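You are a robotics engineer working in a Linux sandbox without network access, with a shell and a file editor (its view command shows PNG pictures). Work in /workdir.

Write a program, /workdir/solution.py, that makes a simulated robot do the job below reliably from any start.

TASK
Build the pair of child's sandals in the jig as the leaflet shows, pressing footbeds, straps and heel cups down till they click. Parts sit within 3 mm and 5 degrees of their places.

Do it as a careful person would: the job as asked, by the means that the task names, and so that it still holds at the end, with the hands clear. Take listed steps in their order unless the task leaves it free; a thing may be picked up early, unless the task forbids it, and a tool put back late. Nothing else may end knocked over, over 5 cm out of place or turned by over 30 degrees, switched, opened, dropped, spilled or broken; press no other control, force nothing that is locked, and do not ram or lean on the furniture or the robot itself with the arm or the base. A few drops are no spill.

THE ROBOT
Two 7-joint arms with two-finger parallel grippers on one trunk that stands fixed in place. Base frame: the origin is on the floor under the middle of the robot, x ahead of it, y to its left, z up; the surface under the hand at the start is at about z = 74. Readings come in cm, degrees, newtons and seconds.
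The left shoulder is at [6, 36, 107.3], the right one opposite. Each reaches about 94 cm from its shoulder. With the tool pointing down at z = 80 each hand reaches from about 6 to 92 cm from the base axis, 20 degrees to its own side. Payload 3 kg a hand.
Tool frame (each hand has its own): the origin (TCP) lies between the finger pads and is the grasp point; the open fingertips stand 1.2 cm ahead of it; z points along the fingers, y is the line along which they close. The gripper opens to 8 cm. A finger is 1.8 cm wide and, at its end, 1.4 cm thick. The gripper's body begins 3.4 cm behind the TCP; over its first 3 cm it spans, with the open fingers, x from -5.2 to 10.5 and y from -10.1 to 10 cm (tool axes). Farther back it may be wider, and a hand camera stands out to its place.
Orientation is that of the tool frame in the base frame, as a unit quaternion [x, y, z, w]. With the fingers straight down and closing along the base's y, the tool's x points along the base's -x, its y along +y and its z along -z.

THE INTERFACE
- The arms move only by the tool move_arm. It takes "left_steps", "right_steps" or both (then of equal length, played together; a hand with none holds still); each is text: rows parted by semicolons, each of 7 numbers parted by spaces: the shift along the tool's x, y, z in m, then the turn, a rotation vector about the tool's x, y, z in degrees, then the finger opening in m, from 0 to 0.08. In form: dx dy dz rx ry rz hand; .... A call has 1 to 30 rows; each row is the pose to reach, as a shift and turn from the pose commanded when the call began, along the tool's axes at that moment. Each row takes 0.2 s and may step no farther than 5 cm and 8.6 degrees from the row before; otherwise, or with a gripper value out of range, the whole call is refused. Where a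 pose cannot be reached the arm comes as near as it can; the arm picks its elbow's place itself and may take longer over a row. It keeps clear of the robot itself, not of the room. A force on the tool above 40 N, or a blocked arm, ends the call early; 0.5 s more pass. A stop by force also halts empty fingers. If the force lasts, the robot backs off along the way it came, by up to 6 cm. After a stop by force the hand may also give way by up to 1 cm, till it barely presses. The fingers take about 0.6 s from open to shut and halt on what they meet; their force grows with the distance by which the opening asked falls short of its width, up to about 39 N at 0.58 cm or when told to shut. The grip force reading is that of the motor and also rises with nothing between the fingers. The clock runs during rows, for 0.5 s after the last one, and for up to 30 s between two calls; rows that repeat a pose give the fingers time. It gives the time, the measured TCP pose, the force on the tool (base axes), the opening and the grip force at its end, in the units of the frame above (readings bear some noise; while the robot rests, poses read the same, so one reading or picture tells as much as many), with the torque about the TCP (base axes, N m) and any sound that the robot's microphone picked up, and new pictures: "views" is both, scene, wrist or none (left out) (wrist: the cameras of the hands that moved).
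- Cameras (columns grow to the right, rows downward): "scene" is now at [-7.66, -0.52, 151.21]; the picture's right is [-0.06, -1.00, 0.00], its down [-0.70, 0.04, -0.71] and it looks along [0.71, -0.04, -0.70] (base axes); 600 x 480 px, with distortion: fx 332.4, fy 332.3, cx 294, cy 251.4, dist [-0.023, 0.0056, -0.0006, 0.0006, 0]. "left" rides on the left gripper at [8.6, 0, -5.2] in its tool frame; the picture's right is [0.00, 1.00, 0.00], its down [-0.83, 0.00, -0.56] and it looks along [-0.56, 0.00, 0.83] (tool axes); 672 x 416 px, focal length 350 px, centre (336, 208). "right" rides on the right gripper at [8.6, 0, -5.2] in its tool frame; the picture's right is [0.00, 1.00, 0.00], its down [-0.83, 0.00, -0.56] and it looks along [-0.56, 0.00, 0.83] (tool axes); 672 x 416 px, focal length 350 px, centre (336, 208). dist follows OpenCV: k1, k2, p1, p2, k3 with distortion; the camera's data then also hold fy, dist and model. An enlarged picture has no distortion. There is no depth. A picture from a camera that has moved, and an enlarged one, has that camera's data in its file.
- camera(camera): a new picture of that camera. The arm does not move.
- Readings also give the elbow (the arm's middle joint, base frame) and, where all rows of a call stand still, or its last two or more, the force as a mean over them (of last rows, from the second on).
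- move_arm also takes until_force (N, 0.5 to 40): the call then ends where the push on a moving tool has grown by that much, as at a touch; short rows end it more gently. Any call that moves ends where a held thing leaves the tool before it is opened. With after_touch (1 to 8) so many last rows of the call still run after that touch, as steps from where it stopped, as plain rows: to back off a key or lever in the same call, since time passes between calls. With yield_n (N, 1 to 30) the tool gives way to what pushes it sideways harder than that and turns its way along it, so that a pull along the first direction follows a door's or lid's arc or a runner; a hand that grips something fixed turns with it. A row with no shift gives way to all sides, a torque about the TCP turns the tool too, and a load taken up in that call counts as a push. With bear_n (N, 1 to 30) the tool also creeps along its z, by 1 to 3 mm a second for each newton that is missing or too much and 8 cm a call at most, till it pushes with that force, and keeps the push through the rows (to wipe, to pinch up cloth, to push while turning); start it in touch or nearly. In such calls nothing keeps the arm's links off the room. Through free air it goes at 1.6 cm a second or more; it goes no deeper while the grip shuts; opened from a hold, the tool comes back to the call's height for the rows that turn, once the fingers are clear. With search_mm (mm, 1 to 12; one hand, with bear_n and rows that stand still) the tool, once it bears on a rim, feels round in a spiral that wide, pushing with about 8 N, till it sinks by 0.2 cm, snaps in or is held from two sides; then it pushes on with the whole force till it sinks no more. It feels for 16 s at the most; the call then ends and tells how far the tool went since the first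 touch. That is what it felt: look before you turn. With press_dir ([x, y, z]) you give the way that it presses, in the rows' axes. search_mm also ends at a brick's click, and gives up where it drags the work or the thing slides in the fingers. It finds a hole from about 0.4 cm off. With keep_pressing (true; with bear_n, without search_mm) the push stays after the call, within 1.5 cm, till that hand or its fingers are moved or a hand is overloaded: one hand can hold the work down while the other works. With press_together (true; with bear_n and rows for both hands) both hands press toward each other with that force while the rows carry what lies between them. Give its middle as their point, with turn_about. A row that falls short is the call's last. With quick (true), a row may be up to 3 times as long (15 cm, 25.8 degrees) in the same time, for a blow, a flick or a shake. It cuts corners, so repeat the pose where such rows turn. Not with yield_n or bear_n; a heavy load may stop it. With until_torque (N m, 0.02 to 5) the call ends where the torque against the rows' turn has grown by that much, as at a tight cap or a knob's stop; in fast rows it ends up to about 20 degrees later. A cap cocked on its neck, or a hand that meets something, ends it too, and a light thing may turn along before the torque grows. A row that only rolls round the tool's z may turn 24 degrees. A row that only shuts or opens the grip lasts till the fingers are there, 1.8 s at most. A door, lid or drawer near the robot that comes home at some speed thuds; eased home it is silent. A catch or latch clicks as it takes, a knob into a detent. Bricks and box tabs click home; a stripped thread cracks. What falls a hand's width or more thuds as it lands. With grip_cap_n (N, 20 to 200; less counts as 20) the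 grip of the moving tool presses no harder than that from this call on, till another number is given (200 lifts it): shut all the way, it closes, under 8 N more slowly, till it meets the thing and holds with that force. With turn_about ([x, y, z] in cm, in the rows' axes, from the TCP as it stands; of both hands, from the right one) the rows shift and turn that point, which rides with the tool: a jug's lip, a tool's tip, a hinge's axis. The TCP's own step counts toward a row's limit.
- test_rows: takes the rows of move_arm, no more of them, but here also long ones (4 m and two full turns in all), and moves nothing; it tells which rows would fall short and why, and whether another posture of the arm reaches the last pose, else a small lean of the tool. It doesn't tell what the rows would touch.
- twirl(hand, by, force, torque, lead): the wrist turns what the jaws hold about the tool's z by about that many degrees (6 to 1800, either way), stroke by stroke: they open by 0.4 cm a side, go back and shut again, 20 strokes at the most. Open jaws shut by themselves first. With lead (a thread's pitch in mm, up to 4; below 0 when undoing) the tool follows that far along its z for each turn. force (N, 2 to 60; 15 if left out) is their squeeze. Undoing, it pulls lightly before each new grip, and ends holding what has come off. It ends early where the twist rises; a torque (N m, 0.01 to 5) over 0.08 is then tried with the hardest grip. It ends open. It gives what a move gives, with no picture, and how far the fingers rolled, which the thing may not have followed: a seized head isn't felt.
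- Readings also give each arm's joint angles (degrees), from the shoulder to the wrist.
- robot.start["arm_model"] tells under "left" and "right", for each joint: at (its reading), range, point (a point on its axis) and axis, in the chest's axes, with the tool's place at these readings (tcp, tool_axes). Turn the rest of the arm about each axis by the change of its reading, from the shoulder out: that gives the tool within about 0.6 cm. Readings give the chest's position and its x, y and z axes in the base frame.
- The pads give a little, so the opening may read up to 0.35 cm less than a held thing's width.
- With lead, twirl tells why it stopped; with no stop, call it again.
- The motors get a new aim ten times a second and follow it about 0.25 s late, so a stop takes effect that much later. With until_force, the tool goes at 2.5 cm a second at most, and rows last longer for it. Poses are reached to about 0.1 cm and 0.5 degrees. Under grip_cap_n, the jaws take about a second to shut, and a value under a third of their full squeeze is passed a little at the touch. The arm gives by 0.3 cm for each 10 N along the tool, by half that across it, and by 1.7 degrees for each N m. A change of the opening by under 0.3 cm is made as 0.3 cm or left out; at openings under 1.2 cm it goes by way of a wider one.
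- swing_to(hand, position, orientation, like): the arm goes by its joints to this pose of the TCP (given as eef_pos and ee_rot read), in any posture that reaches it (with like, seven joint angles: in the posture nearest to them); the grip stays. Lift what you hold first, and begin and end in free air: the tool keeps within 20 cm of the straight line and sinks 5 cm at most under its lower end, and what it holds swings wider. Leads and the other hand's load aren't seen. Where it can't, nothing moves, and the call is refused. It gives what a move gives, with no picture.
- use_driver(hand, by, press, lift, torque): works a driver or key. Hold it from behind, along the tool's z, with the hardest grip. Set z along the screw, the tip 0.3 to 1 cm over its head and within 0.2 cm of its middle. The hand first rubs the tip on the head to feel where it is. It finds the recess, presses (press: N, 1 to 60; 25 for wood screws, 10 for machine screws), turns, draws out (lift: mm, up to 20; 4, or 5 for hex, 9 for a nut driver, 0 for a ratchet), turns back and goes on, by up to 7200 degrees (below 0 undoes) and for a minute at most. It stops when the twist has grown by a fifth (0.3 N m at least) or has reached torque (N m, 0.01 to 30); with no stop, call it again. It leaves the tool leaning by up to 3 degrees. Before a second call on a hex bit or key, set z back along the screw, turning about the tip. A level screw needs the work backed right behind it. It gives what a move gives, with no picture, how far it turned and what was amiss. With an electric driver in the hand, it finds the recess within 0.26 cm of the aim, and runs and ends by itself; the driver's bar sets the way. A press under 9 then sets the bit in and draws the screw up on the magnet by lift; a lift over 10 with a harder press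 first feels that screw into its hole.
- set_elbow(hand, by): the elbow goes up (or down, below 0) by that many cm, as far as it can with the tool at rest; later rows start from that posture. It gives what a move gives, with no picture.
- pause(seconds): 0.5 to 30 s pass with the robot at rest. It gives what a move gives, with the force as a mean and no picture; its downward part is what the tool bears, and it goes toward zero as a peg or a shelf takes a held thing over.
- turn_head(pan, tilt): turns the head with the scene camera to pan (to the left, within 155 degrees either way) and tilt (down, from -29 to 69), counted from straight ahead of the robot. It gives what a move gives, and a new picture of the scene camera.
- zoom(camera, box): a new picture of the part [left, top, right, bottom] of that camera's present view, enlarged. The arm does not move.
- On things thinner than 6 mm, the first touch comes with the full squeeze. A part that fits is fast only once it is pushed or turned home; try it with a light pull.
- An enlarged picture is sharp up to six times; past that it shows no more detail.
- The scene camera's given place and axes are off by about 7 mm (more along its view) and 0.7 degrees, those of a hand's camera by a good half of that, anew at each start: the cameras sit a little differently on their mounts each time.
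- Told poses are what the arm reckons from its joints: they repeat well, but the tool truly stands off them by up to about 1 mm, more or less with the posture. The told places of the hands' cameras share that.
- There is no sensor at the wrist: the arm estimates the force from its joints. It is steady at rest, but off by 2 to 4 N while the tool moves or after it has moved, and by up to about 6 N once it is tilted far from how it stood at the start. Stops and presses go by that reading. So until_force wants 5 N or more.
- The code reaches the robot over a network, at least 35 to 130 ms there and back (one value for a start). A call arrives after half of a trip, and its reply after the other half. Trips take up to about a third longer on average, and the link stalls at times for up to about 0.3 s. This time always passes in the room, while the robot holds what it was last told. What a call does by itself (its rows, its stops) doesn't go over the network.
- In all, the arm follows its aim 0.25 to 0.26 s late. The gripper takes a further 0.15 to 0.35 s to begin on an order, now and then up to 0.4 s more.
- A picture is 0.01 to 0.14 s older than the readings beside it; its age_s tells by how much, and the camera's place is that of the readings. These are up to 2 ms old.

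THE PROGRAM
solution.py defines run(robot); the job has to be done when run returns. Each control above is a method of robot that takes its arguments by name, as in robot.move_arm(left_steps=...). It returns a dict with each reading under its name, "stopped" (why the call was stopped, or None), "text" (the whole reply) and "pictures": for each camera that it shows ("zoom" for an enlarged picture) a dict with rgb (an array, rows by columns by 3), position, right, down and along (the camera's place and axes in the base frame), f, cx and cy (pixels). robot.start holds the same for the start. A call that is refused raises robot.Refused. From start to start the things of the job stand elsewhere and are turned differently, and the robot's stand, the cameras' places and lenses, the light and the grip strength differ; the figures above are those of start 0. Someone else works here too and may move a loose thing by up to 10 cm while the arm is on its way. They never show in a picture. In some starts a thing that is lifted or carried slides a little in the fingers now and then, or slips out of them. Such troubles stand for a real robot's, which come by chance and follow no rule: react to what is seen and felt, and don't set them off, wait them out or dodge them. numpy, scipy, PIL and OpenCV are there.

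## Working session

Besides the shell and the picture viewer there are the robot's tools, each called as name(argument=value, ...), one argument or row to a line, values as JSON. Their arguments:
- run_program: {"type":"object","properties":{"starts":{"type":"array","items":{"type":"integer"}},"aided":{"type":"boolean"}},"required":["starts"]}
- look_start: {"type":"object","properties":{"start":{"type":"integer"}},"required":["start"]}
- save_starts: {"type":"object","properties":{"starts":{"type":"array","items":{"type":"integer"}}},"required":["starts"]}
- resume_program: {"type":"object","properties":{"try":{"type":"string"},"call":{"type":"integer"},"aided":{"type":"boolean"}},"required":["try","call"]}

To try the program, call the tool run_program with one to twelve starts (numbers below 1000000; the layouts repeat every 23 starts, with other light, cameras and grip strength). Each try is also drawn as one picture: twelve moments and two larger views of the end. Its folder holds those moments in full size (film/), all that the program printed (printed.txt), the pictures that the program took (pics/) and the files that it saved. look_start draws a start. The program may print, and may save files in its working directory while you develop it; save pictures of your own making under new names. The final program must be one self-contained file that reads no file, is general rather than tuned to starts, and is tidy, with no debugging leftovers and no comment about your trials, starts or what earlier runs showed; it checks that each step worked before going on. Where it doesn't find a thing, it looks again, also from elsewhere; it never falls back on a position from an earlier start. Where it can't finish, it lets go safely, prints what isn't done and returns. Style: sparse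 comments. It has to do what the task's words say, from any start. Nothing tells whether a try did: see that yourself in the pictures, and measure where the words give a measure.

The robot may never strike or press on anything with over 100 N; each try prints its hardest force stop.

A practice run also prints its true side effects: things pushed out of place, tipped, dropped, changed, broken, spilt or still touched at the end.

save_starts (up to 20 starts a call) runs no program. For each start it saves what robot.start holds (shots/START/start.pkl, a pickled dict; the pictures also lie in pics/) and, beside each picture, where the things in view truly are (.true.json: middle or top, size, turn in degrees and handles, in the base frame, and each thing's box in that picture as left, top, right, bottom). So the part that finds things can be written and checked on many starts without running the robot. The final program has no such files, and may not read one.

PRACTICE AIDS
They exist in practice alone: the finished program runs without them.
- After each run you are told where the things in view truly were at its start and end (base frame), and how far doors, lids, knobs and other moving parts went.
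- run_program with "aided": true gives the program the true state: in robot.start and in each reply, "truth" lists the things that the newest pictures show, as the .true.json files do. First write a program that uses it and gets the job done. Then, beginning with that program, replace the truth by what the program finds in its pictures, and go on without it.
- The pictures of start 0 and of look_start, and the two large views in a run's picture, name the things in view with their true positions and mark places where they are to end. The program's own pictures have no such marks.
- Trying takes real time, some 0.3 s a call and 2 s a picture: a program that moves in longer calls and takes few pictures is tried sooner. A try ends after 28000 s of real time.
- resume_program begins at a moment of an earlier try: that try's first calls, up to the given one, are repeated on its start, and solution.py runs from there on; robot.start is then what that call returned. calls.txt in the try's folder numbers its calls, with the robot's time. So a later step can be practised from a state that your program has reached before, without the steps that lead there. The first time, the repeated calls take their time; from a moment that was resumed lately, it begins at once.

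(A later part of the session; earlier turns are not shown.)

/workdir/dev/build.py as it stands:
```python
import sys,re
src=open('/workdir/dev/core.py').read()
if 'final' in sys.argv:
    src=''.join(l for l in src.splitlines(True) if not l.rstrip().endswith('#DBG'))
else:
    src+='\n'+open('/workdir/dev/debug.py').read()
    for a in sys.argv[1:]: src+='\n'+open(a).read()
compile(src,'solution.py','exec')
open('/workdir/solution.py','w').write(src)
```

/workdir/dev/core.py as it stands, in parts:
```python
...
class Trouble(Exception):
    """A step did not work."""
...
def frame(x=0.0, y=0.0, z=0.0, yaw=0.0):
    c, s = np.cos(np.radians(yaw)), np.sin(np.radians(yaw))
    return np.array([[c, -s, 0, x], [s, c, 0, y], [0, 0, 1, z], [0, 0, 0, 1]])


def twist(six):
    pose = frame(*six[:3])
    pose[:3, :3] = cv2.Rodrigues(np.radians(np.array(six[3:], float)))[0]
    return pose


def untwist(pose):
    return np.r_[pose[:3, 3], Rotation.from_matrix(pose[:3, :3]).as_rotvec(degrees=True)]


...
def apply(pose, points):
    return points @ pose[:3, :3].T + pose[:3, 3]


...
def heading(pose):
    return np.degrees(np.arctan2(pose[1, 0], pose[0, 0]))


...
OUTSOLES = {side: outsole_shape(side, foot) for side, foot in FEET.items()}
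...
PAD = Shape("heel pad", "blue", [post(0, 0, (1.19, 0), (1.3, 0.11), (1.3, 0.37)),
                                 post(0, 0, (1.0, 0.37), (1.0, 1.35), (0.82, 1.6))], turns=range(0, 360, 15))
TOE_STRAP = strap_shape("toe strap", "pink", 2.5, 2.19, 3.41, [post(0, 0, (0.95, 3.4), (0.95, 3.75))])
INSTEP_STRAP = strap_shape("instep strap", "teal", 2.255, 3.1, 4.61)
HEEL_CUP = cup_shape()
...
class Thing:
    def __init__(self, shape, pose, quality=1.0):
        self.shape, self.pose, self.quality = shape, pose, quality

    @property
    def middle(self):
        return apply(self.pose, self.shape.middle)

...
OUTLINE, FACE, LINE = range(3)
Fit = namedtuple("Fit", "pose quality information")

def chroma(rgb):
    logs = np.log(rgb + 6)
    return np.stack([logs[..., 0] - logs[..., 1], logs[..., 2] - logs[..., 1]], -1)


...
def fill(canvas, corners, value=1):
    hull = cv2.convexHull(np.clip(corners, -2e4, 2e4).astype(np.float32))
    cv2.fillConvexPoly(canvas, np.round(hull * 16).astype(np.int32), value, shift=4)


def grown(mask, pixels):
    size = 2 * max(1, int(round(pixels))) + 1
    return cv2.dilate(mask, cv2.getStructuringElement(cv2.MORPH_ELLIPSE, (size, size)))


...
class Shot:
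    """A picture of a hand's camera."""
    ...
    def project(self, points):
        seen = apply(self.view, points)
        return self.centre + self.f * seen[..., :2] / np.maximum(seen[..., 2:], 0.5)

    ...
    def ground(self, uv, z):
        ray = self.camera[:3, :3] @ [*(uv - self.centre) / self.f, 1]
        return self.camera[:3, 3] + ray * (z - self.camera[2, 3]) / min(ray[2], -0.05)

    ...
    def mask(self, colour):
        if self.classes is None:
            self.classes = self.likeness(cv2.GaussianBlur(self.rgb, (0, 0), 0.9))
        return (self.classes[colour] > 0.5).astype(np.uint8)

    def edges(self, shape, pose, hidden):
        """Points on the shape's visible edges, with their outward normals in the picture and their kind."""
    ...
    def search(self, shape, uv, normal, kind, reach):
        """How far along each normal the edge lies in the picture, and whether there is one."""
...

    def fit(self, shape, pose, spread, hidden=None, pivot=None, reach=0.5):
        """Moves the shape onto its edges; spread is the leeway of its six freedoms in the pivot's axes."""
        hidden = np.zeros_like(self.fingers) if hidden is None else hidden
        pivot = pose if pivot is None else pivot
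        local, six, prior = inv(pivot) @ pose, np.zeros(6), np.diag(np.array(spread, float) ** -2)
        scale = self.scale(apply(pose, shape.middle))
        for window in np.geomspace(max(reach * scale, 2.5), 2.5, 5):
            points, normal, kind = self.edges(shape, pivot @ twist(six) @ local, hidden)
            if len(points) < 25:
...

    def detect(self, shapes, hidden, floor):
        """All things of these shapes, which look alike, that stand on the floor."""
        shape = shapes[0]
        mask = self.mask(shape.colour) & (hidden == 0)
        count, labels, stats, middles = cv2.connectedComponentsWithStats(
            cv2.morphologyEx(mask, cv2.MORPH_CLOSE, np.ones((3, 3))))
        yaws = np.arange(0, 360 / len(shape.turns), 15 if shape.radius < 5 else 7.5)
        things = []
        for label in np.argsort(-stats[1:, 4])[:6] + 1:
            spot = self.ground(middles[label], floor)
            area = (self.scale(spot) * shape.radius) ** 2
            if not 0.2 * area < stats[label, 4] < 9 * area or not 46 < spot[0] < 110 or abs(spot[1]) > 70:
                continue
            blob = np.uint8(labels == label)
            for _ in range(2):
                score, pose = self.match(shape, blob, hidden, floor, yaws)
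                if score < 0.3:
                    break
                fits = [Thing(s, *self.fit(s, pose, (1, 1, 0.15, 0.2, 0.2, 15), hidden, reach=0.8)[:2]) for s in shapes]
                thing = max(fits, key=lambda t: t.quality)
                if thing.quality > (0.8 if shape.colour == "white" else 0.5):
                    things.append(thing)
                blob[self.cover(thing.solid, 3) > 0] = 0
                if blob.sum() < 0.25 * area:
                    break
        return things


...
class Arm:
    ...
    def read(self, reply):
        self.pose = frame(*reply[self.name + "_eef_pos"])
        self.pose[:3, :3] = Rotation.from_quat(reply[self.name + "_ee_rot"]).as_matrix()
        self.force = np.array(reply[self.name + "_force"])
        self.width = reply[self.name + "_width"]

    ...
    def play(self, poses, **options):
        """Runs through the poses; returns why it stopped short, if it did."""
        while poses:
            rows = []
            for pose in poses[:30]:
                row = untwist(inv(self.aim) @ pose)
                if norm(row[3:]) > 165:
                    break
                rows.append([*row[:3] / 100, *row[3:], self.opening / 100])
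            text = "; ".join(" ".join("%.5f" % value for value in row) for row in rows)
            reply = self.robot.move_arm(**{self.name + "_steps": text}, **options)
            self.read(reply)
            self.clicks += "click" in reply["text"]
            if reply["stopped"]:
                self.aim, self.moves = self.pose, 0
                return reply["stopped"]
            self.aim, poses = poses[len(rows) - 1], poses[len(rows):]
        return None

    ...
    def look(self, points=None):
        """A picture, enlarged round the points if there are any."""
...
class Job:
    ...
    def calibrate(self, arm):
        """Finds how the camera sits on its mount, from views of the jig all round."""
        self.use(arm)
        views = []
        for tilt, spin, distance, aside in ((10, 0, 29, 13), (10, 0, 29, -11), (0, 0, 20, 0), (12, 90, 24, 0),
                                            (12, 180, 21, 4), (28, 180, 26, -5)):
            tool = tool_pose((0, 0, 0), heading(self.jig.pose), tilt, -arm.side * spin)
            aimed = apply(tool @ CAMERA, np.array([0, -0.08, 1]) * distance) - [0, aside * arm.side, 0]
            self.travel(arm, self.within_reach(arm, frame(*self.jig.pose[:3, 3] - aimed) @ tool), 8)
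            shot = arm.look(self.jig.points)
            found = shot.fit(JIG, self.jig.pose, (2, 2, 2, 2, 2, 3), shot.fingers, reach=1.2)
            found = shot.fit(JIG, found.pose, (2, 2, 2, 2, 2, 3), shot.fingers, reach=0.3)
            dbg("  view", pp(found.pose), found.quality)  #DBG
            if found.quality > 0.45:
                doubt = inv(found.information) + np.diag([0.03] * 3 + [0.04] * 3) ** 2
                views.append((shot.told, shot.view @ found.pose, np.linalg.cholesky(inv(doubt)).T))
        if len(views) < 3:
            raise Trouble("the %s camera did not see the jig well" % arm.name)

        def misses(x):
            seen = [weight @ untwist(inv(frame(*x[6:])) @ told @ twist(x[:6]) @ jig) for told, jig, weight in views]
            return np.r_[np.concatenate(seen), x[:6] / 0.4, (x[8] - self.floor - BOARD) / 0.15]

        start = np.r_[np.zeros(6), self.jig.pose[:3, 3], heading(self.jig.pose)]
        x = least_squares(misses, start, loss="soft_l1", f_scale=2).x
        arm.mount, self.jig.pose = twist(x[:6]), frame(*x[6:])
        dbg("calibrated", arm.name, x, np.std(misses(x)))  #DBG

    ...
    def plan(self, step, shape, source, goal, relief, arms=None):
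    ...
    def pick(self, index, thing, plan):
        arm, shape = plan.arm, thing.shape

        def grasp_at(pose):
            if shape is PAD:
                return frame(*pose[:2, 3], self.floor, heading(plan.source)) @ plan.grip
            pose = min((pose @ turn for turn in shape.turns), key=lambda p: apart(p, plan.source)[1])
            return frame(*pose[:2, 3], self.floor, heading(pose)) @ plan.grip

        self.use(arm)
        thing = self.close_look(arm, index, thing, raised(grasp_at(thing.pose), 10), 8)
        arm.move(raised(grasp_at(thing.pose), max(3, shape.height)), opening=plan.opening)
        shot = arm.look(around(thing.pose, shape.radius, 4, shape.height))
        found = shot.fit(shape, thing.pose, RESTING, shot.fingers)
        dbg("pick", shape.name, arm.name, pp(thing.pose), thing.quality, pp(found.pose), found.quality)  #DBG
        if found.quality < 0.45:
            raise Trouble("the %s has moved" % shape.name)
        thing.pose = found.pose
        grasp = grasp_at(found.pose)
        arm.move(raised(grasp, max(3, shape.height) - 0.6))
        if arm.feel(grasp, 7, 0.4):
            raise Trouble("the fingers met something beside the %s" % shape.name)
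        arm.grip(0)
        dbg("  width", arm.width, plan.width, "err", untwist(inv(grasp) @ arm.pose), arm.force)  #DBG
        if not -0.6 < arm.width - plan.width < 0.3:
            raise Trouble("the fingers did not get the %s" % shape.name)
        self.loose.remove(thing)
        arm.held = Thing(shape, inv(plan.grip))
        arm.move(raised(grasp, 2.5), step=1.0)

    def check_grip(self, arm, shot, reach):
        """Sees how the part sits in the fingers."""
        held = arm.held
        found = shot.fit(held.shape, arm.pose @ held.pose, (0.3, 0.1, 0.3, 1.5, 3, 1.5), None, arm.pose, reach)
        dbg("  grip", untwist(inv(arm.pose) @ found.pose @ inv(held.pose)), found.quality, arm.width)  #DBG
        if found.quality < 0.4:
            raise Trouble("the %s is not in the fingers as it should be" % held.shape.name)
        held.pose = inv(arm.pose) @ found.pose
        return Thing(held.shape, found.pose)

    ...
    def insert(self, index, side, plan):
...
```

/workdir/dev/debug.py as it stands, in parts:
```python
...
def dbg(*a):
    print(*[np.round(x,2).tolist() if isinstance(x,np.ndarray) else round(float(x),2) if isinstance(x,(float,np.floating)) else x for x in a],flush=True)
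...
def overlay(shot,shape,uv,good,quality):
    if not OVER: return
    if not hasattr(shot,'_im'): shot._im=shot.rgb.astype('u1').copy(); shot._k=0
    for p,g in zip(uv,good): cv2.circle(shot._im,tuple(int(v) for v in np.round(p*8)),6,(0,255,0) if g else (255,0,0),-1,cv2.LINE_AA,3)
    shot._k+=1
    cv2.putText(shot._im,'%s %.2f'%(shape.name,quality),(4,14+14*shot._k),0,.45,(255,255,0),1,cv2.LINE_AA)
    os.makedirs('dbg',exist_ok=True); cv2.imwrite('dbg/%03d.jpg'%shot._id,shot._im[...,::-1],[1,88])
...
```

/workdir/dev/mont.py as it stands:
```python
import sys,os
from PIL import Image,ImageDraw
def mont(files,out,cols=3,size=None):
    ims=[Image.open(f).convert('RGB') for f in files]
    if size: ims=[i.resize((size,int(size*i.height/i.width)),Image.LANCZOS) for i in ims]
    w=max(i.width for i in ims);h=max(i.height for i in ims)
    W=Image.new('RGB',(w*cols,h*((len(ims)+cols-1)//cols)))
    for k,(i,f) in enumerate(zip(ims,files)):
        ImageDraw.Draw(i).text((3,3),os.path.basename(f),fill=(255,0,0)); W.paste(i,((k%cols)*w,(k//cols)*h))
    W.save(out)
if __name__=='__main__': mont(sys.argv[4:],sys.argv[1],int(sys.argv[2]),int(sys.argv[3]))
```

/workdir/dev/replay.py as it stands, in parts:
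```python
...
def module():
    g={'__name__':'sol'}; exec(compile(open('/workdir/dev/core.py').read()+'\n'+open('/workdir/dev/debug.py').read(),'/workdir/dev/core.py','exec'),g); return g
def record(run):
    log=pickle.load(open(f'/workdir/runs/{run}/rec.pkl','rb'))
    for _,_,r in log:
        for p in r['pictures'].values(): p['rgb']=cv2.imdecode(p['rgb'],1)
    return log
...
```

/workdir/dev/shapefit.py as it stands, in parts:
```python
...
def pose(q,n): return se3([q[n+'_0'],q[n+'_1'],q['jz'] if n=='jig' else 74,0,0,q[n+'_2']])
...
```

```bash
cd /workdir && grep -v '^\(clock\|left_\|right_\)' runs/007_start12/printed.txt | cut -c1-170 | head -130; ls runs/007_start12/pics | grep png | tr '\n' ' '
```

```text
leaflet 171 -7.92 34.1
jig [74.99, 0.45, 75.03, -0.11, 0.06, 4.23] 0.97 leaflet [89.25, 12.63, 74.0, 0.0, 0.0, -3.77]
  view [74.94, 0.48, 74.99, -0.09, -0.16, 4.21] 0.91
  view [75.01, 0.48, 74.96, 0.12, -0.09, 4.27] 0.93
  view [75.01, 0.47, 75.02, -0.02, -0.03, 4.26] 0.99
  view [74.87, 0.24, 74.97, -0.03, 0.01, 4.28] 0.97
  view [75.09, 0.15, 75.01, -0.04, 0.16, 4.25] 0.99
  view [75.03, 0.17, 75.05, 0.08, 0.09, 4.31] 0.95
calibrated right [-0.14, -0.04, 0.21, 0.09, -0.05, 0.08, 75.07, 0.32, 74.79, 4.16] 0.77
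  view [74.36, -0.16, 74.69, -0.13, 0.3, 3.6] 0.97
  view [74.54, -0.1, 74.68, -0.16, 0.38, 3.61] 0.94
  view [74.5, -0.03, 74.79, -0.1, 0.42, 3.65] 0.98
  view [74.63, 0.75, 74.78, 0.38, 0.21, 3.72] 0.98
  view [75.45, 0.56, 74.98, 0.26, -0.29, 3.72] 0.96
  view [75.49, 0.57, 75.13, 0.3, -0.14, 3.79] 0.98
calibrated left [0.16, 0.32, 0.28, -0.33, 0.34, -0.2, 74.98, 0.24, 74.84, 4.01] 0.82
   left outsole [68.47, 26.82, 74.82] 12.48 1.0
   right outsole [65.8, 17.29, 74.8] 5.86 1.0
   heel pad [77.88, 41.59, 74.94] -3.7 0.72
   heel pad [83.7, 38.5, 74.86] 1.36 0.69
   left footbed [67.31, -17.17, 74.69] 3.66 0.96
   right footbed [66.63, -26.61, 74.82] 9.37 0.9
   toe strap [80.5, 27.63, 75.94] -3.9 0.75
   toe strap [77.98, 16.22, 75.98] 9.99 0.65
   instep strap [83.06, -18.4, 76.44] 25.45 0.79
   instep strap [89.79, -29.4, 76.36] 41.13 0.77
   heel cup [73.84, -38.59, 75.89] 6.71 0.84
   heel cup [81.86, -36.66, 75.91] 35.25 0.84
PLAN right outsole 0.84 [-1.0, -0.09, 1.42, 180.0, 0.0, 180.0] 5.93
pick right outsole left [65.97, 17.27, 74.15, -0.04, 0.27, 5.92] 0.99 [65.98, 17.25, 74.09, -0.1, 0.11, 5.95] 0.95
   ask 6.33 width 6.3 force 0.1 [-1.0, -0.9, -0.5] 43
   ask 5.93 width 5.91 force 0.9 [-0.9, -1.0, -0.1] 45
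     [46] stopped in row 3 (left hand): the held thing left the tool; the commanded pose is now the measured one
   ask 5.63 width 4.92 force 7.9 [-0.5, -0.9, -0.3] 46
     [47] stopped in row 4 (left hand): the held thing left the tool; the commanded pose is now the measured one
   ask 5.33 width 5.35 force 2.5 [-1.0, -1.2, 0.3] 47
     [49] stopped in row 3 (left hand): the held thing left the tool; the commanded pose is now the measured one
   ask 5.03 width 4.98 force 6.8 [-0.9, -1.2, -0.3] 49
   ask 4.63 width 4.79 force 8.2 [-0.9, -1.1, -0.5] 50
   ask 4.13 width 4.39 force 15.5 [-0.9, -1.1, -0.3] 51
   ask 0 width 4.06 force 30.6 [-0.1, -1.2, -0.3] 52
x
[7.3, 31.0, 10.9, 111.4, -9.5, 38.8, 29.9] clock: 89.3
[-0.02, -0.06, -0.02, -0.3, 0.08, 0.19]
PLAN heel pad 0.05 [0.0, 0.0, 1.82, 180.0, 0.0, -0.0] 2.0
pick heel pad left [78.06, 41.56, 73.73, 0.03, -0.06, -0.21] 0.85 [77.95, 41.74, 74.1, 0.02, -0.04, -1.21] 0.99
   ask 2.4 width 2.44 force 0.0 [0.2, -0.8, -0.9] 63
   ask 2.0 width 2.05 force 0.0 [0.3, -0.8, -1.0] 65
   ask 1.7 width 1.85 force 10.7 [0.2, -0.8, -0.9] 66
   ask 1.4 width 1.78 force 20.9 [-0.8, -1.0, -0.9] 67
   ask 1.1 width 1.75 force 35.1 [-0.7, -1.2, -0.9] 69
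   ask 0.7 width 1.75 force 34.5 [-0.8, -1.1, -0.9] 70
   ask 0.2 width 1.75 force 35.1 [-0.6, -1.0, -1.0] 71
   ask 0 width 1.75 force 35.1 [-0.7, -1.0, -0.9] 72
x
[-6.7, 45.8, 2.8, 83.3, -2.9, 51.0, -54.1] clock: 113.7
[-0.05, 0.03, -0.08, -0.13, 0.17, 0.03]
PLAN right footbed 0.59 [-1.0, -0.09, 1.45, 180.0, 0.0, 180.0] 5.93
the right footbed is not where it was
[-8.6, 18.7, 18.2, 114.3, -7.4, 48.1, 4.2] clock: 122.0
le
[0.04, 0.03, -0.04, -0.28, -0.01, -0.1]
PLAN toe strap 0.83 [0.0, 0.0, 2.3, 180.0, 0.0, -0.0] 5.3
pick toe strap left [78.09, 16.25, 74.26, -0.03, -0.24, 7.19] 0.66 [78.19, 16.28, 74.05, -0.03, -0.21, 7.12] 0.93
   ask 5.71 width 5.71 force 0.0 [1.1, -1.7, 0.7] 89
   ask 5.3 width 5.31 force 0.1 [1.3, -1.5, 0.5] 91
     [92] stopped in row 4 (left hand): the held thing left the tool; the commanded pose is now the measured one
   ask 5.0 width 4.95 force 1.5 [1.0, -1.5, 0.8] 92
     [93] stopped in row 3 (left hand): the held thing left the tool; the commanded pose is now the measured one
   ask 4.71 width 4.03 force 10.7 [1.1, -1.7, 0.6] 93
     [95] stopped in row 4 (left hand): the held thing left the tool; the commanded pose is now the measured one
   ask 4.4 width 3.86 force 15.6 [1.2, -1.4, 0.6] 95
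     [96] stopped in row 3 (left hand): the held thing left the tool; the commanded pose is now the measured one
   ask 4.0 width 3.66 force 22.7 [1.1, -1.6, 0.6] 96
   ask 3.5 width 3.8 force 16.6 [1.1, -1.8, 0.6] 97
   ask 0 width 3.5 force 33.0 [1.2, -1.6, 0.6] 98
x
[15.3, 50.9, 0.0, 73.3, -0.1, 56.0, 22.4] clock: 148.1
[-0.03, 0.0, -0.04, -0.2, 0.09, 0.01]
PLAN instep strap 1.47 [-0.05, 0.0, 2.44, 180.0, 10.0, 180.0] 4.81
pick instep strap right [83.08, -18.38, 74.08, 0.03, -0.01, 23.59] 0.87 [83.14, -18.34, 74.01, -0.04, 0.17, 23.6] 0.94
   ask 5.21 width 5.21 force 0.1 [0.6, -0.9, -0.3] 110
   ask 4.81 width 4.82 force 0.5 [0.6, -0.9, -0.2] 112
   ask 4.51 width 4.59 force 0.4 [0.9, -1.0, -0.6] 113
   ask 4.21 width 4.16 force 0.0 [0.9, -1.0, -0.8] 114
   ask 3.91 width 3.8 force 0.4 [0.8, -1.0, -0.7] 116
   ask 3.51 width 3.33 force 2.2 [0.8, -1.0, -0.6] 117
   ask 3.01 width 2.84 force 3.1 [0.8, -1.1, -0.7] 118
   ask 0 width 2.15 force 33.1 [0.8, -1.0, -0.7] 119
x
[2.9, 55.3, 14.3, 69.6, -13.0, 46.9, -5.3] clock: 178.3
[0.0, 0.05, -0.02, 0.05, 0.14, -0.04]
PLAN heel cup 0.52 [0.0, 0.0, 2.5, 180.0, 0.0, 180.0] 4.5
pick heel cup right [74.66, -38.51, 74.26, -0.06, 0.51, 5.97] 0.75 [74.76, -38.48, 74.06, -0.09, 0.5, 6.18] 1.0
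   ask 4.91 width 4.95 force 0.1 [1.8, -0.2, 0.5] 130
   ask 4.5 width 4.49 force 0.1 [1.8, -0.3, 0.5] 132
     [133] stopped in row 3 (right hand): the held thing left the tool; the commanded pose is now the measured one
   ask 4.21 width 4.16 force 2.9 [2.3, -0.1, 1.2] 133
     [134] stopped in row 3 (right hand): the held thing left the tool; the commanded pose is now the measured one
   ask 3.9 width 3.37 force 15.0 [1.9, -0.5, 0.4] 134
     [136] stopped in row 4 (right hand): the held thing left the tool; the commanded pose is now the measured one
   ask 3.6 width 3.23 force 22.2 [1.0, -0.8, 1.3] 136
   ask 3.21 width 3.4 force 14.2 [0.7, -0.9, -0.4] 137
   ask 2.71 width 3.17 force 26.5 [0.2, -0.3, -0.3] 138
   ask 0 width 3.1 force 32.4 [0.5, -0.7, -1.2] 139
x
[-11.0, 39.6, 10.5, 93.9, -9.1, 47.4, -3.0] clock: 201.7

[-0.01, 0.09, -0.16, 0.0, 0.0, -0.11]
cpu 8 calls 143
000_left.png 000_right.png 000_scene.png 003_right.png 006_zoom.png 008_zoom.png 010_zoom.png 013_zoom.png 015_zoom.png 018_zoom.png 022_zoom.png 024_zoom.png 026_zoom.png 029_zoom.png 031_zoom.png 034_zoom.png 038_left.png 043_right.png 047_left.png 049_left.png 054_left.png 059_left.png 065_left.png 071_left.png 073_zoom.png 078_left.png 083_left.png 089_left.png 096_right.png 102_left.png 104_zoom.png 109_left.png 113_left.png 119_left.png 126_right.png 129_zoom.png 133_right.png 138_right.png 143_right.png 149_right.png 151_zoom.png 156_right.png 160_right.png 166_right.png 
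```

```bash
cd /workdir/runs/007_start12/pics && python3 ../../../dev/mont.py /tmp/m.png 3 620 054_left.png 059_left.png 065_left.png 109_left.png 113_left.png 119_left.png 133_right.png 138_right.png 143_right.png 156_right.png 160_right.png 166_right.png; ls ../dbg; sed -n 44,54p ../calls.txt
```

```text
003.jpg
005.jpg
007.jpg
009.jpg
011.jpg
013.jpg
015.jpg
018.jpg
020.jpg
022.jpg
024.jpg
026.jpg
028.jpg
031.jpg
035.jpg
038.jpg
040.jpg
058.jpg
060.jpg
079.jpg
084.jpg
086.jpg
105.jpg
107.jpg
125.jpg
127.jpg
44 75.2 s camera
45 76.6 s move_arm
46 77.6 s move_arm
47 78.7 s move_arm
48 78.7 s camera
49 79.8 s move_arm
50 81.3 s move_arm
51 83.4 s move_arm
52 85.2 s move_arm
53 85.2 s camera
54 86.8 s move_arm
```

View /tmp/m.png

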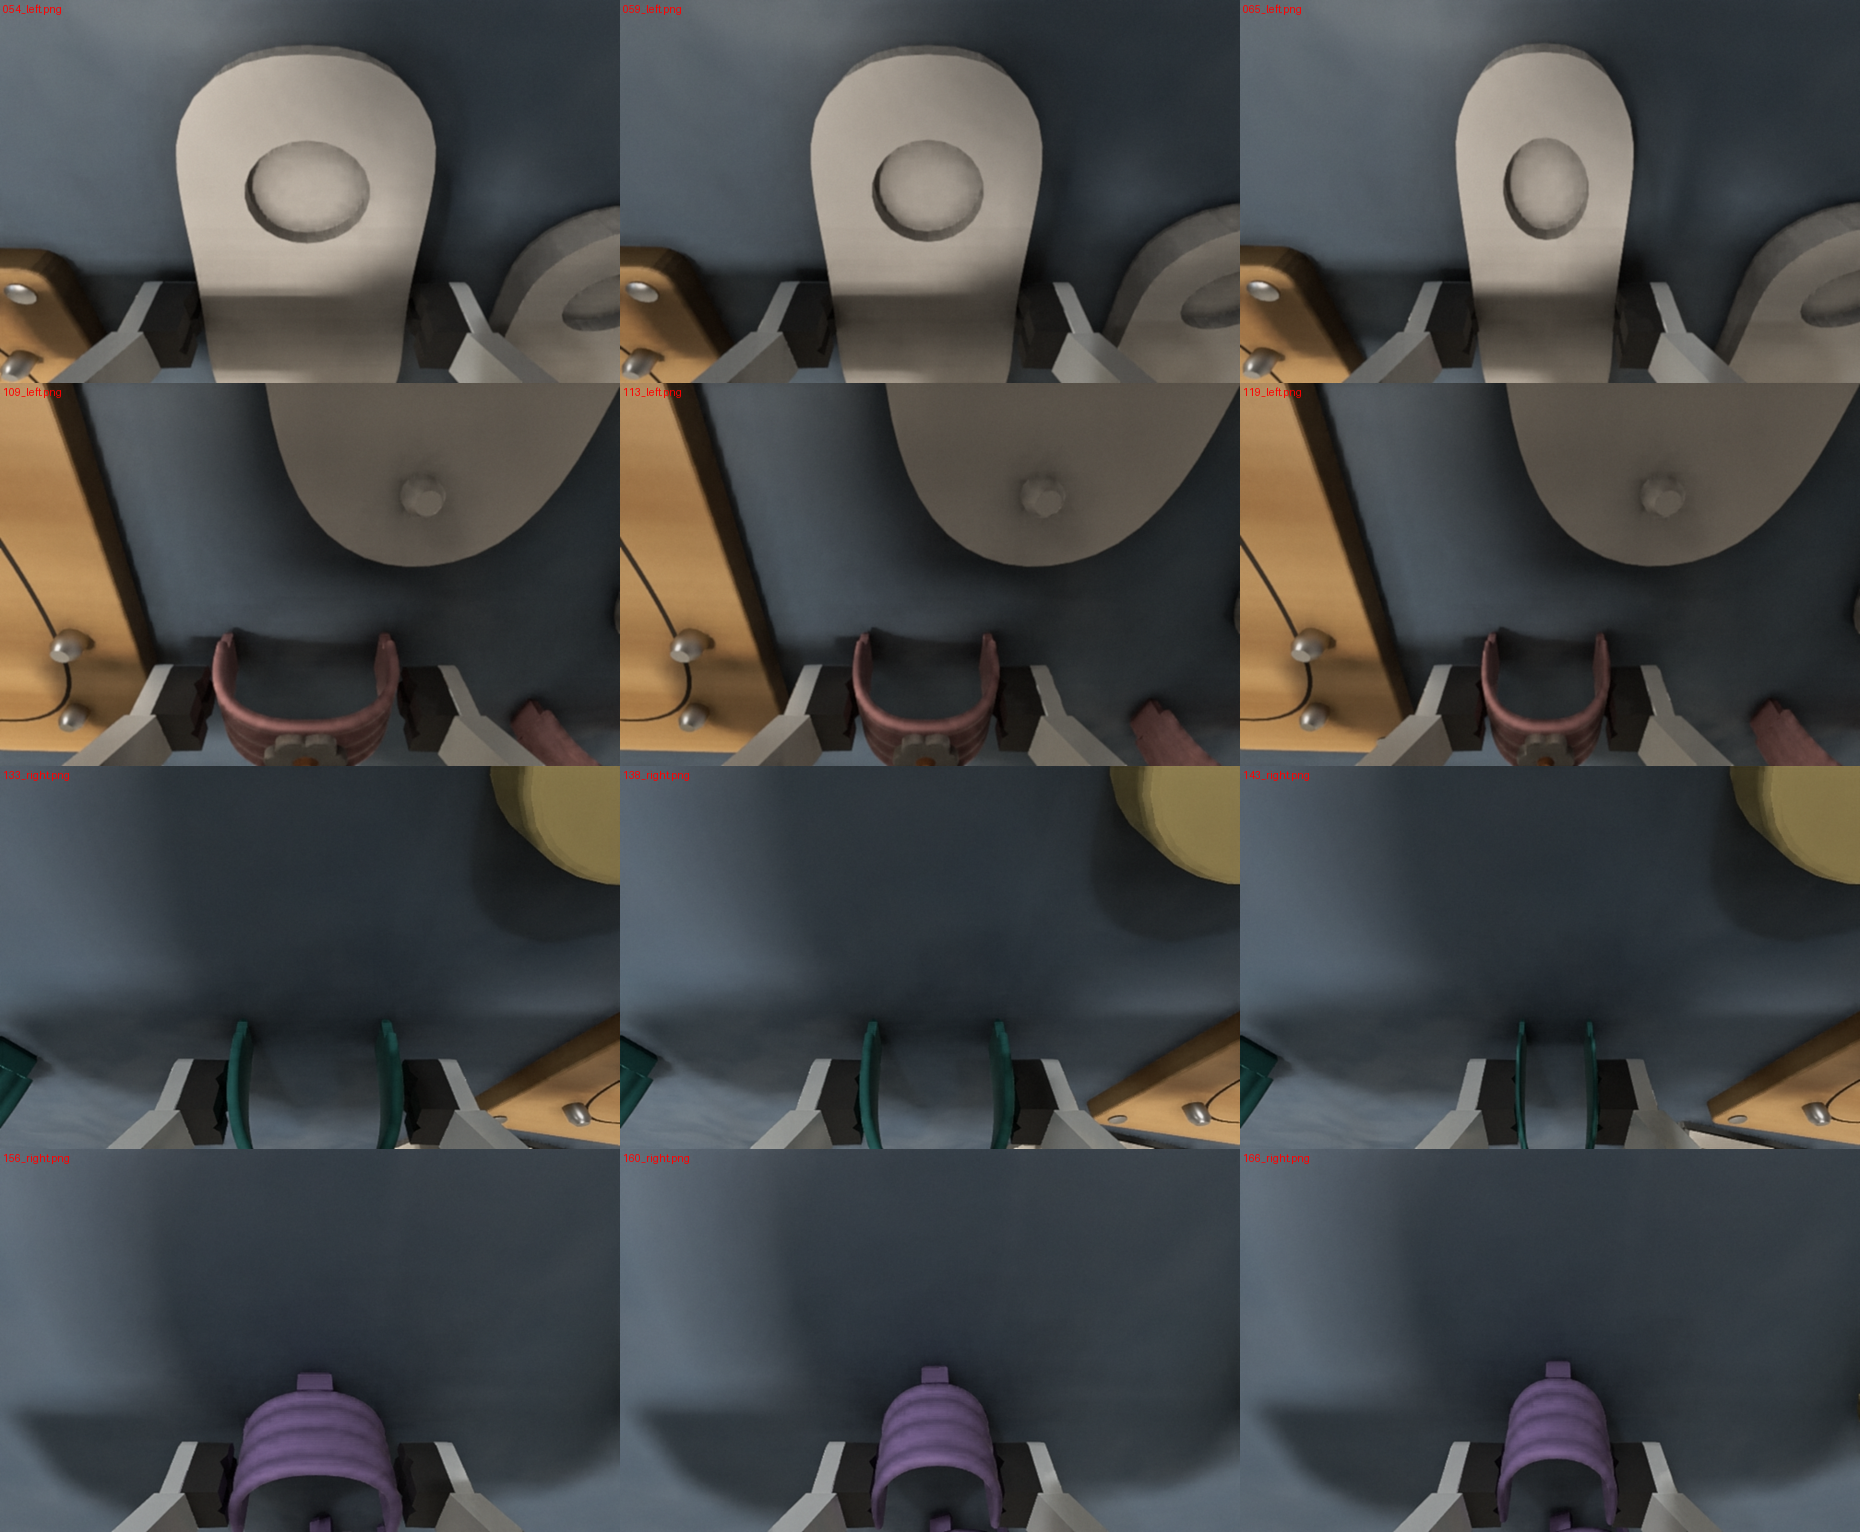

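View /workdir/runs/007_start12/dbg/079.jpg

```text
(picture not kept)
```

```bash
cd /workdir
cat > /tmp/t.py <<'E'
import sys,os; sys.path.insert(0,'/workdir/dev')
import numpy as np,replay,types,cv2
g=replay.module(); globals().update({k:v for k,v in g.items() if not k.startswith('__')}); os.chdir('/tmp/rp')
log=replay.record('007_start12'); rb=types.SimpleNamespace(start=log[0][2])
arm=Arm(rb,-1); arm.mount=twist([-0.14, -0.04, 0.21, 0.09, -0.05, 0.08]); arm.read(log[78][2]); shot=Shot(log[79][2]['pictures']['right'],arm)
print(arm.cast,(chroma(shot.rgb)-arm.cast)[[60,150,250,300],336], shot.rgb[[60,150,250,300],336])
cv2.imwrite('/tmp/m.png',np.hstack([shot.rgb[...,::-1],np.repeat(shot.mask('yellow')[...,None]*255,3,2)]))
E
python3 /tmp/t.py
```

```text
[ 0.0378336  -0.05779066] [[ 0.05933008 -0.36829386]
 [ 0.06191645 -0.38326559]
 [ 0.08820686 -0.39739809]
 [-0.01699963 -0.13937721]] [[156. 141.  90.]
 [152. 137.  86.]
 [146. 128.  79.]
 [ 91.  89.  72.]][ WARN:0@0.619] global loadsave.cpp:1063 imwrite_ Unsupported depth image for selected encoder is fallbacked to CV_8U.
```

View /tmp/m.png

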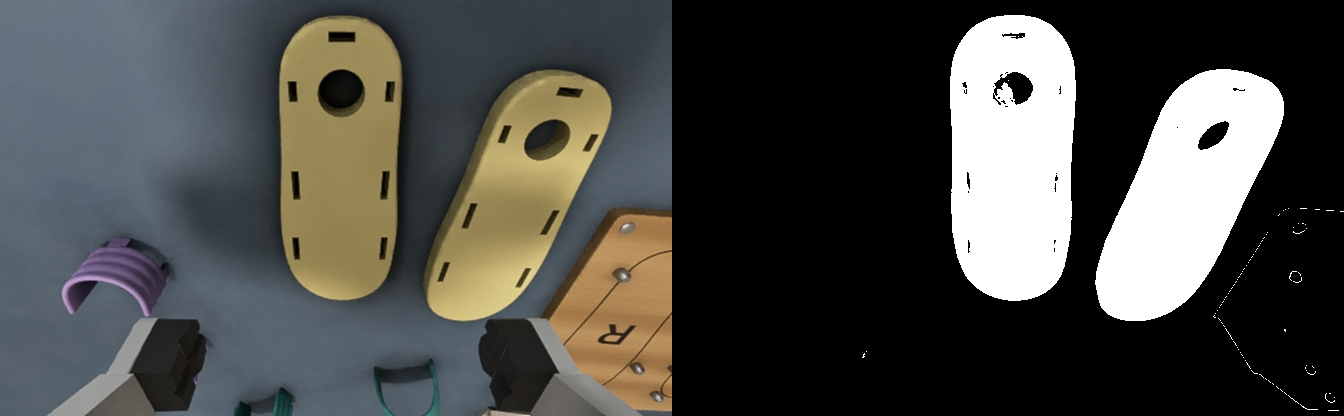

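```bash
cd /workdir && cat > /tmp/t.py <<'E'
import sys,os; sys.path.insert(0,'/workdir/dev')
import numpy as np,replay,types,cv2
from scipy.optimize import minimize
g=replay.module(); globals().update({k:v for k,v in g.items() if not k.startswith('__')}); os.chdir('/tmp/rp')
log=replay.record('007_start12'); rb=types.SimpleNamespace(start=log[0][2])
M={-1:[-0.14, -0.04, 0.21, 0.09, -0.05, 0.08],1:[0.16, 0.32, 0.28, -0.33, 0.34, -0.2]}
cams=[i for i,l in enumerate(log) if l[0]=='camera']; print(cams)
for ids,side,shape,p,w in (((44,48,53),1,OUTSOLES[-1],(65.98,17.25,74.05,5.95),5.93),((90,94,99),1,TOE_STRAP,(78.19,16.28,74.05,7.12),5.3),((111,115,120),-1,INSTEP_STRAP,(83.14,-18.34,74.01,23.6),4.81),((131,135,140),-1,HEEL_CUP,(74.76,-38.48,74.06,6.18),4.5)):
  for i in ids:
    arm=Arm(rb,side); arm.mount=twist(M[side]); arm.read(log[i-1][2]); shot=Shot(log[i][2]['pictures'][arm.name],arm); shot._id=i
    best=[]
    local=inv(arm.pose)@frame(*p)
    if i==ids[0]: y0=local[1,3]; print('offset',(local@[*shape.middle,1])[:3].round(2))
    for sy in np.arange(-.04,.09,.01)+min(1,arm.width/w):
      for sx in (1,1.02,1.04):
        f=shot.fit(shape,arm.pose@np.diag([sx,sy,sx,1])@local,(0.3,0.3,0.3,1,1,1),None,arm.pose,0.4)
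        best.append((f.quality,sy,sx,f.pose))
    best.sort(key=lambda b:-b[0])
    print(shape.name,i,arm.width,round(arm.width/w,3),[(round(float(b[0]),2),round(float(b[1]),3),b[2]) for b in best[:4]],untwist(inv(arm.pose)@best[0][3]@inv(local)@np.diag([1/best[0][2],1/best[0][1],1/best[0][2],1])).round(2))
E
OVER=0 python3 /tmp/t.py
```

```text
[3, 31, 35, 38, 40, 44, 48, 53, 58, 64, 68, 73, 79, 84, 90, 94, 99, 105, 111, 115, 120, 125, 131, 135, 140]
offset [-0.98 -0.    0.89]
right outsole 44 6.3 1.062 [(0.92, 1.03, 1.02), (0.92, 1.05, 1.04), (0.92, 1.01, 1), (0.91, 1.0, 1)] [-0.2  -0.01  0.12  0.02  0.04 -0.01]
right outsole 48 5.35 0.902 [(0.93, 0.902, 1), (0.93, 0.922, 1.02), (0.93, 0.942, 1.04), (0.91, 0.912, 1)] [-0.01  0.01 -0.02  0.2   0.08  0.09]
right outsole 53 4.06 0.685 [(0.92, 0.725, 1.04), (0.91, 0.695, 1), (0.91, 0.705, 1.02), (0.9, 0.715, 1.02)] [-0.33 -0.03  0.22 -0.76  0.11 -0.17]
offset [ 0.02 -0.02  0.54]
toe strap 90 5.71 1.077 [(0.89, 1.02, 1.04), (0.88, 1.01, 1.02), (0.88, 0.98, 1), (0.87, 1.0, 1.02)] [-0.14  0.    0.14 -0.07  1.09 -0.02]
toe strap 94 4.03 0.76 [(0.77, 0.78, 1), (0.76, 0.77, 1.02), (0.76, 0.79, 1.02), (0.76, 0.77, 1)] [ 0.08  0.01 -0.02  0.24  1.05  0.15]
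toe strap 99 3.5 0.66 [(0.74, 0.7, 1.02), (0.74, 0.69, 1.02), (0.74, 0.7, 1.04), (0.74, 0.67, 1)] [-0.07 -0.01  0.07  0.19  1.08 -0.01]
offset [-0.   -0.03  0.16]
instep strap 111 5.21 1.083 [(0.87, 1.03, 1), (0.86, 1.04, 1.02), (0.86, 1.06, 1.04), (0.86, 1.07, 1.04)] [-0.13  0.02  0.16  0.05  0.9   0.01]
instep strap 115 4.16 0.865 [(0.87, 0.925, 1.04), (0.86, 0.945, 1.04), (0.85, 0.935, 1.04), (0.85, 0.915, 1.02)] [-0.35  0.07  0.25  0.18  0.68  0.05]
instep strap 120 2.15 0.447 [(0.97, 0.497, 1.02), (0.96, 0.507, 1.04), (0.96, 0.497, 1.04), (0.96, 0.487, 1)] [-0.36  0.06  0.26  0.15  0.73 -0.1 ]
offset [ 0.79 -0.02  0.81]
heel cup 131 4.95 1.1 [(0.75, 1.01, 1.02), (0.74, 1.03, 1.04), (0.73, 0.98, 1), (0.73, 0.99, 1)] [-0.1   0.01  0.1   0.06  0.46  0.06]
heel cup 135 3.37 0.749 [(0.71, 0.769, 1.02), (0.71, 0.779, 1.04), (0.71, 0.749, 1), (0.7, 0.759, 1.02)] [ 0.04  0.03  0.12  0.2   0.19 -0.5 ]
heel cup 140 3.1 0.689 [(0.87, 0.719, 1.04), (0.87, 0.699, 1.02), (0.87, 0.689, 1), (0.86, 0.709, 1.04)] [ 0.03  0.05  0.17 -1.24 -0.03 -0.21]
```

```bash
cd /workdir && python3 - <<'E'
s=open('dev/core.py').read()
a=s.index("    def fit(self, shape, pose, spread"); b=s.index("    def detect(self, shapes")
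s=s[:a]+'''    def fit(self, shape, pose, spread, hidden=None, pivot=None, reach=0.5, squeeze=(1.0, 1e-4)):
        """Moves the shape onto its edges in the picture.

        spread is the leeway of its six freedoms in the pivot's axes; squeeze is its scale along
        the pivot's y, with the leeway of that.
        """
        hidden = np.zeros_like(self.fingers) if hidden is None else hidden
        pivot = pose if pivot is None else pivot
        state, prior = np.zeros(7), np.diag(np.array([*spread, squeeze[1]], float) ** -2)
        scale = self.scale(apply(pose, shape.middle))

        def drawn(state):
            return pivot @ twist(state[:6]) @ np.diag([1, squeeze[0] + state[6], 1, 1]) @ inv(pivot) @ pose

        for window in np.geomspace(max(reach * scale, 2.5), 2.5, 5):
            points, normal, kind = self.edges(shape, drawn(state), hidden)
            if len(points) < 25:
                return Fit(pose, 0.0, prior, squeeze[0])
            uv = self.project(apply(drawn(state), points))
            offset, found = self.search(shape, uv, normal, kind, window)
            if shape.outlined and window > 0.3 * scale:
                found &= kind != FACE
            if found.sum() < 15:
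                return Fit(pose, 0.0, prior, squeeze[0])
            slopes = np.stack([((self.project(apply(drawn(state + 1e-3 * axis), points)) - uv) * normal).sum(1)
                               for axis in np.eye(7)], 1) / 1e-3
            change = np.zeros(7)
            for _ in range(8):
                miss = slopes @ change - offset
                noise = max(0.4, 0.012 * scale, 1.5 * np.median(abs(miss[found])))
                weight = found / (noise ** 2 + miss ** 2) * min(1, 120 / found.sum())
                information = slopes.T @ (slopes * weight[:, None]) + prior
                change -= np.linalg.solve(information, slopes.T @ (weight * miss) + prior @ (state + change))
            state = state + change
        good = found & (abs(miss) < max(0.7, 0.035 * scale))
        overlay(self, shape, self.project(apply(drawn(state), points)), good, good.mean())  #DBG
        return Fit(pivot @ twist(state[:6]) @ inv(pivot) @ pose, good.mean(), information, squeeze[0] + state[6])

    def match(self, shape, blob, hidden, floor, yaws):
        """The upright pose on the floor whose silhouette covers most of the blob and least else."""
        rows, cols = np.nonzero(blob)
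        spot = self.ground(np.array([cols.mean(), rows.mean()]), floor + shape.middle[2])
        scale = self.scale(spot)
        shrink = min(1, 32 / (shape.radius * scale))
        half = int(1.4 * shape.radius * scale * shrink) + 4
        votes = cv2.resize(np.float32(blob * 2.0 - 1) * (hidden == 0), None, fx=shrink, fy=shrink,
                           interpolation=cv2.INTER_AREA)
        votes = np.pad(votes, half)
        left, top = int(cols.min() * shrink), int(rows.min() * shrink)
        votes = votes[top:int(rows.max() * shrink) + 2 * half + 2, left:int(cols.max() * shrink) + 2 * half + 2]

        def attempt(spot, yaw):
            pose = frame(*spot[:2], floor, yaw) @ frame(*-shape.middle[:2])
            inside = np.zeros((2 * half + 1, 2 * half + 1), np.uint8)
            for piece in shape.pieces:
                fill(inside, (self.project(apply(pose, piece)) - self.project(spot)) * shrink + half)
            kernel = np.float32(2 * inside) - grown(inside, 3)
            _, score, _, at = cv2.minMaxLoc(cv2.matchTemplate(votes, kernel / abs(kernel).sum(), cv2.TM_CCORR))
            there = self.ground((np.add(at, (left, top)) + 0.5) / shrink - 0.5, spot[2])
            return score, frame(*there - spot) @ pose, there, yaw

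        rough = sorted((attempt(spot, yaw) for yaw in yaws), key=lambda tried: -tried[0])
        return max((attempt(*tried[2:]) for tried in rough[:6]), key=lambda tried: tried[0])[:2]

'''+s[b:]
s=s.replace('Fit = namedtuple("Fit", "pose quality information")','Fit = namedtuple("Fit", "pose quality information squeeze")')
s=s.replace("doubt = inv(found.information) +","doubt = inv(found.information)[:6, :6] +")
s=s.replace("""        self.shape, self.pose, self.quality = shape, pose, quality
""","""        self.shape, self.pose, self.quality = shape, pose, quality
        self.squeeze = 1.0
""")
s=s.replace("""        if not -0.6 < arm.width - plan.width < 0.3:
            raise Trouble("the fingers did not get the %s" % shape.name)
        self.loose.remove(thing)
        arm.held = Thing(shape, inv(plan.grip))
""","""        if not 0.3 < arm.width / plan.width < 1.1:
            raise Trouble("the fingers did not get the %s" % shape.name)
        self.loose.remove(thing)
        shot = arm.look(thing.points)
        squeeze = min(1, (arm.width + 0.06) / plan.width) if shape is not PAD else 1
        pivot = frame(*arm.pose[:3, 3], heading(arm.pose))
        found = shot.fit(shape, arm.pose @ inv(plan.grip), (0.3, 0.1, 0.02, 0.2, 0.2, 0.5), None, pivot, 0.5, (squeeze, 0.03))
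        arm.held = Thing(shape, inv(arm.pose) @ found.pose)
        arm.held.squeeze = found.squeeze
        dbg("  gripped", untwist(arm.held.pose @ plan.grip), found.quality, squeeze, found.squeeze)  #DBG
""")
s=s.replace("(0.3, 0.1, 0.3, 1.5, 3, 1.5), None, arm.pose, reach)","(0.3, 0.1, 0.3, 1.5, 3, 1.5), None, arm.pose, reach, (held.squeeze, 0.002))")
s=s.replace("""            self.read(reply)
            self.clicks""","""            self.read(reply)
            if "click" in reply["text"]: dbg("   SOUND", [l for l in reply["text"].split("\\n") if "click" in l], [k for k in reply if "left" not in k and "right" not in k])  #DBG
            self.clicks""")
open('dev/core.py','w').write(s)
E
python3 dev/build.py; OVER=0 python3 dev/t_detect.py 0 1 2 3 4 5
```

```text
0 left 0.5s [ 0.03 -0.  ] out 1.00; out 1.00; pad 0.87; pad 0.87; toe 0.76; toe 0.67
0 right 1.0s [-0.01  0.02] out 1.00; foo 0.92; foo 0.79; toe 0.65; toe 0.91; ins 0.82; ins 0.84; cup 0.86; cup 0.79
1 left 0.9s [-0.   -0.01] out 1.00; out 1.00; pad 0.84; pad 0.76; toe 0.78; toe 0.85
1 right 0.8s [ 0.   -0.01] out 1.00; foo 0.96; foo 0.96; toe 0.77; toe 0.76; ins 0.87; ins 0.77; cup 0.89; cup 0.85
2 left 0.8s [ 0.04 -0.01] out 1.00; out 1.00; pad 0.90; pad 0.89; toe 0.73; toe 0.80
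2 right 1.5s [ 0.03 -0.03] out 1.00; out 1.00; pad 0.85; foo 0.57; foo 0.55; toe 0.81; toe 0.69; ins 0.82; ins 0.72; cup 0.88; cup 0.93
3 left 1.1s [ 0.01 -0.03] out 1.00; out 1.00; pad 0.86; pad 0.80; toe 0.75; toe 0.76; ins 0.87
3 right 0.8s [ 0.05 -0.04] out 1.00; foo 0.93; foo 0.95; toe 0.74; ins 0.78; ins 0.77; cup 0.85; cup 0.87
4 left 0.7s [ 0.01 -0.06] out 1.00; out 1.00; pad 0.84; pad 0.80; toe 0.76; toe 0.78
4 right 1.2s [ 0.02 -0.04] out 1.00; foo 0.94; foo 0.97; toe 0.61; ins 0.81; ins 0.75; cup 0.81; cup 0.85
5 left 1.0s [ 0.03 -0.02] out 1.00; out 1.00; pad 0.91; pad 0.94; toe 0.68; toe 0.76
5 right 1.2s [ 0.02 -0.03] out 1.00; out 1.00; foo 0.88; foo 0.84; toe 0.69; toe 0.83; ins 0.77; ins 0.77; cup 0.86
```

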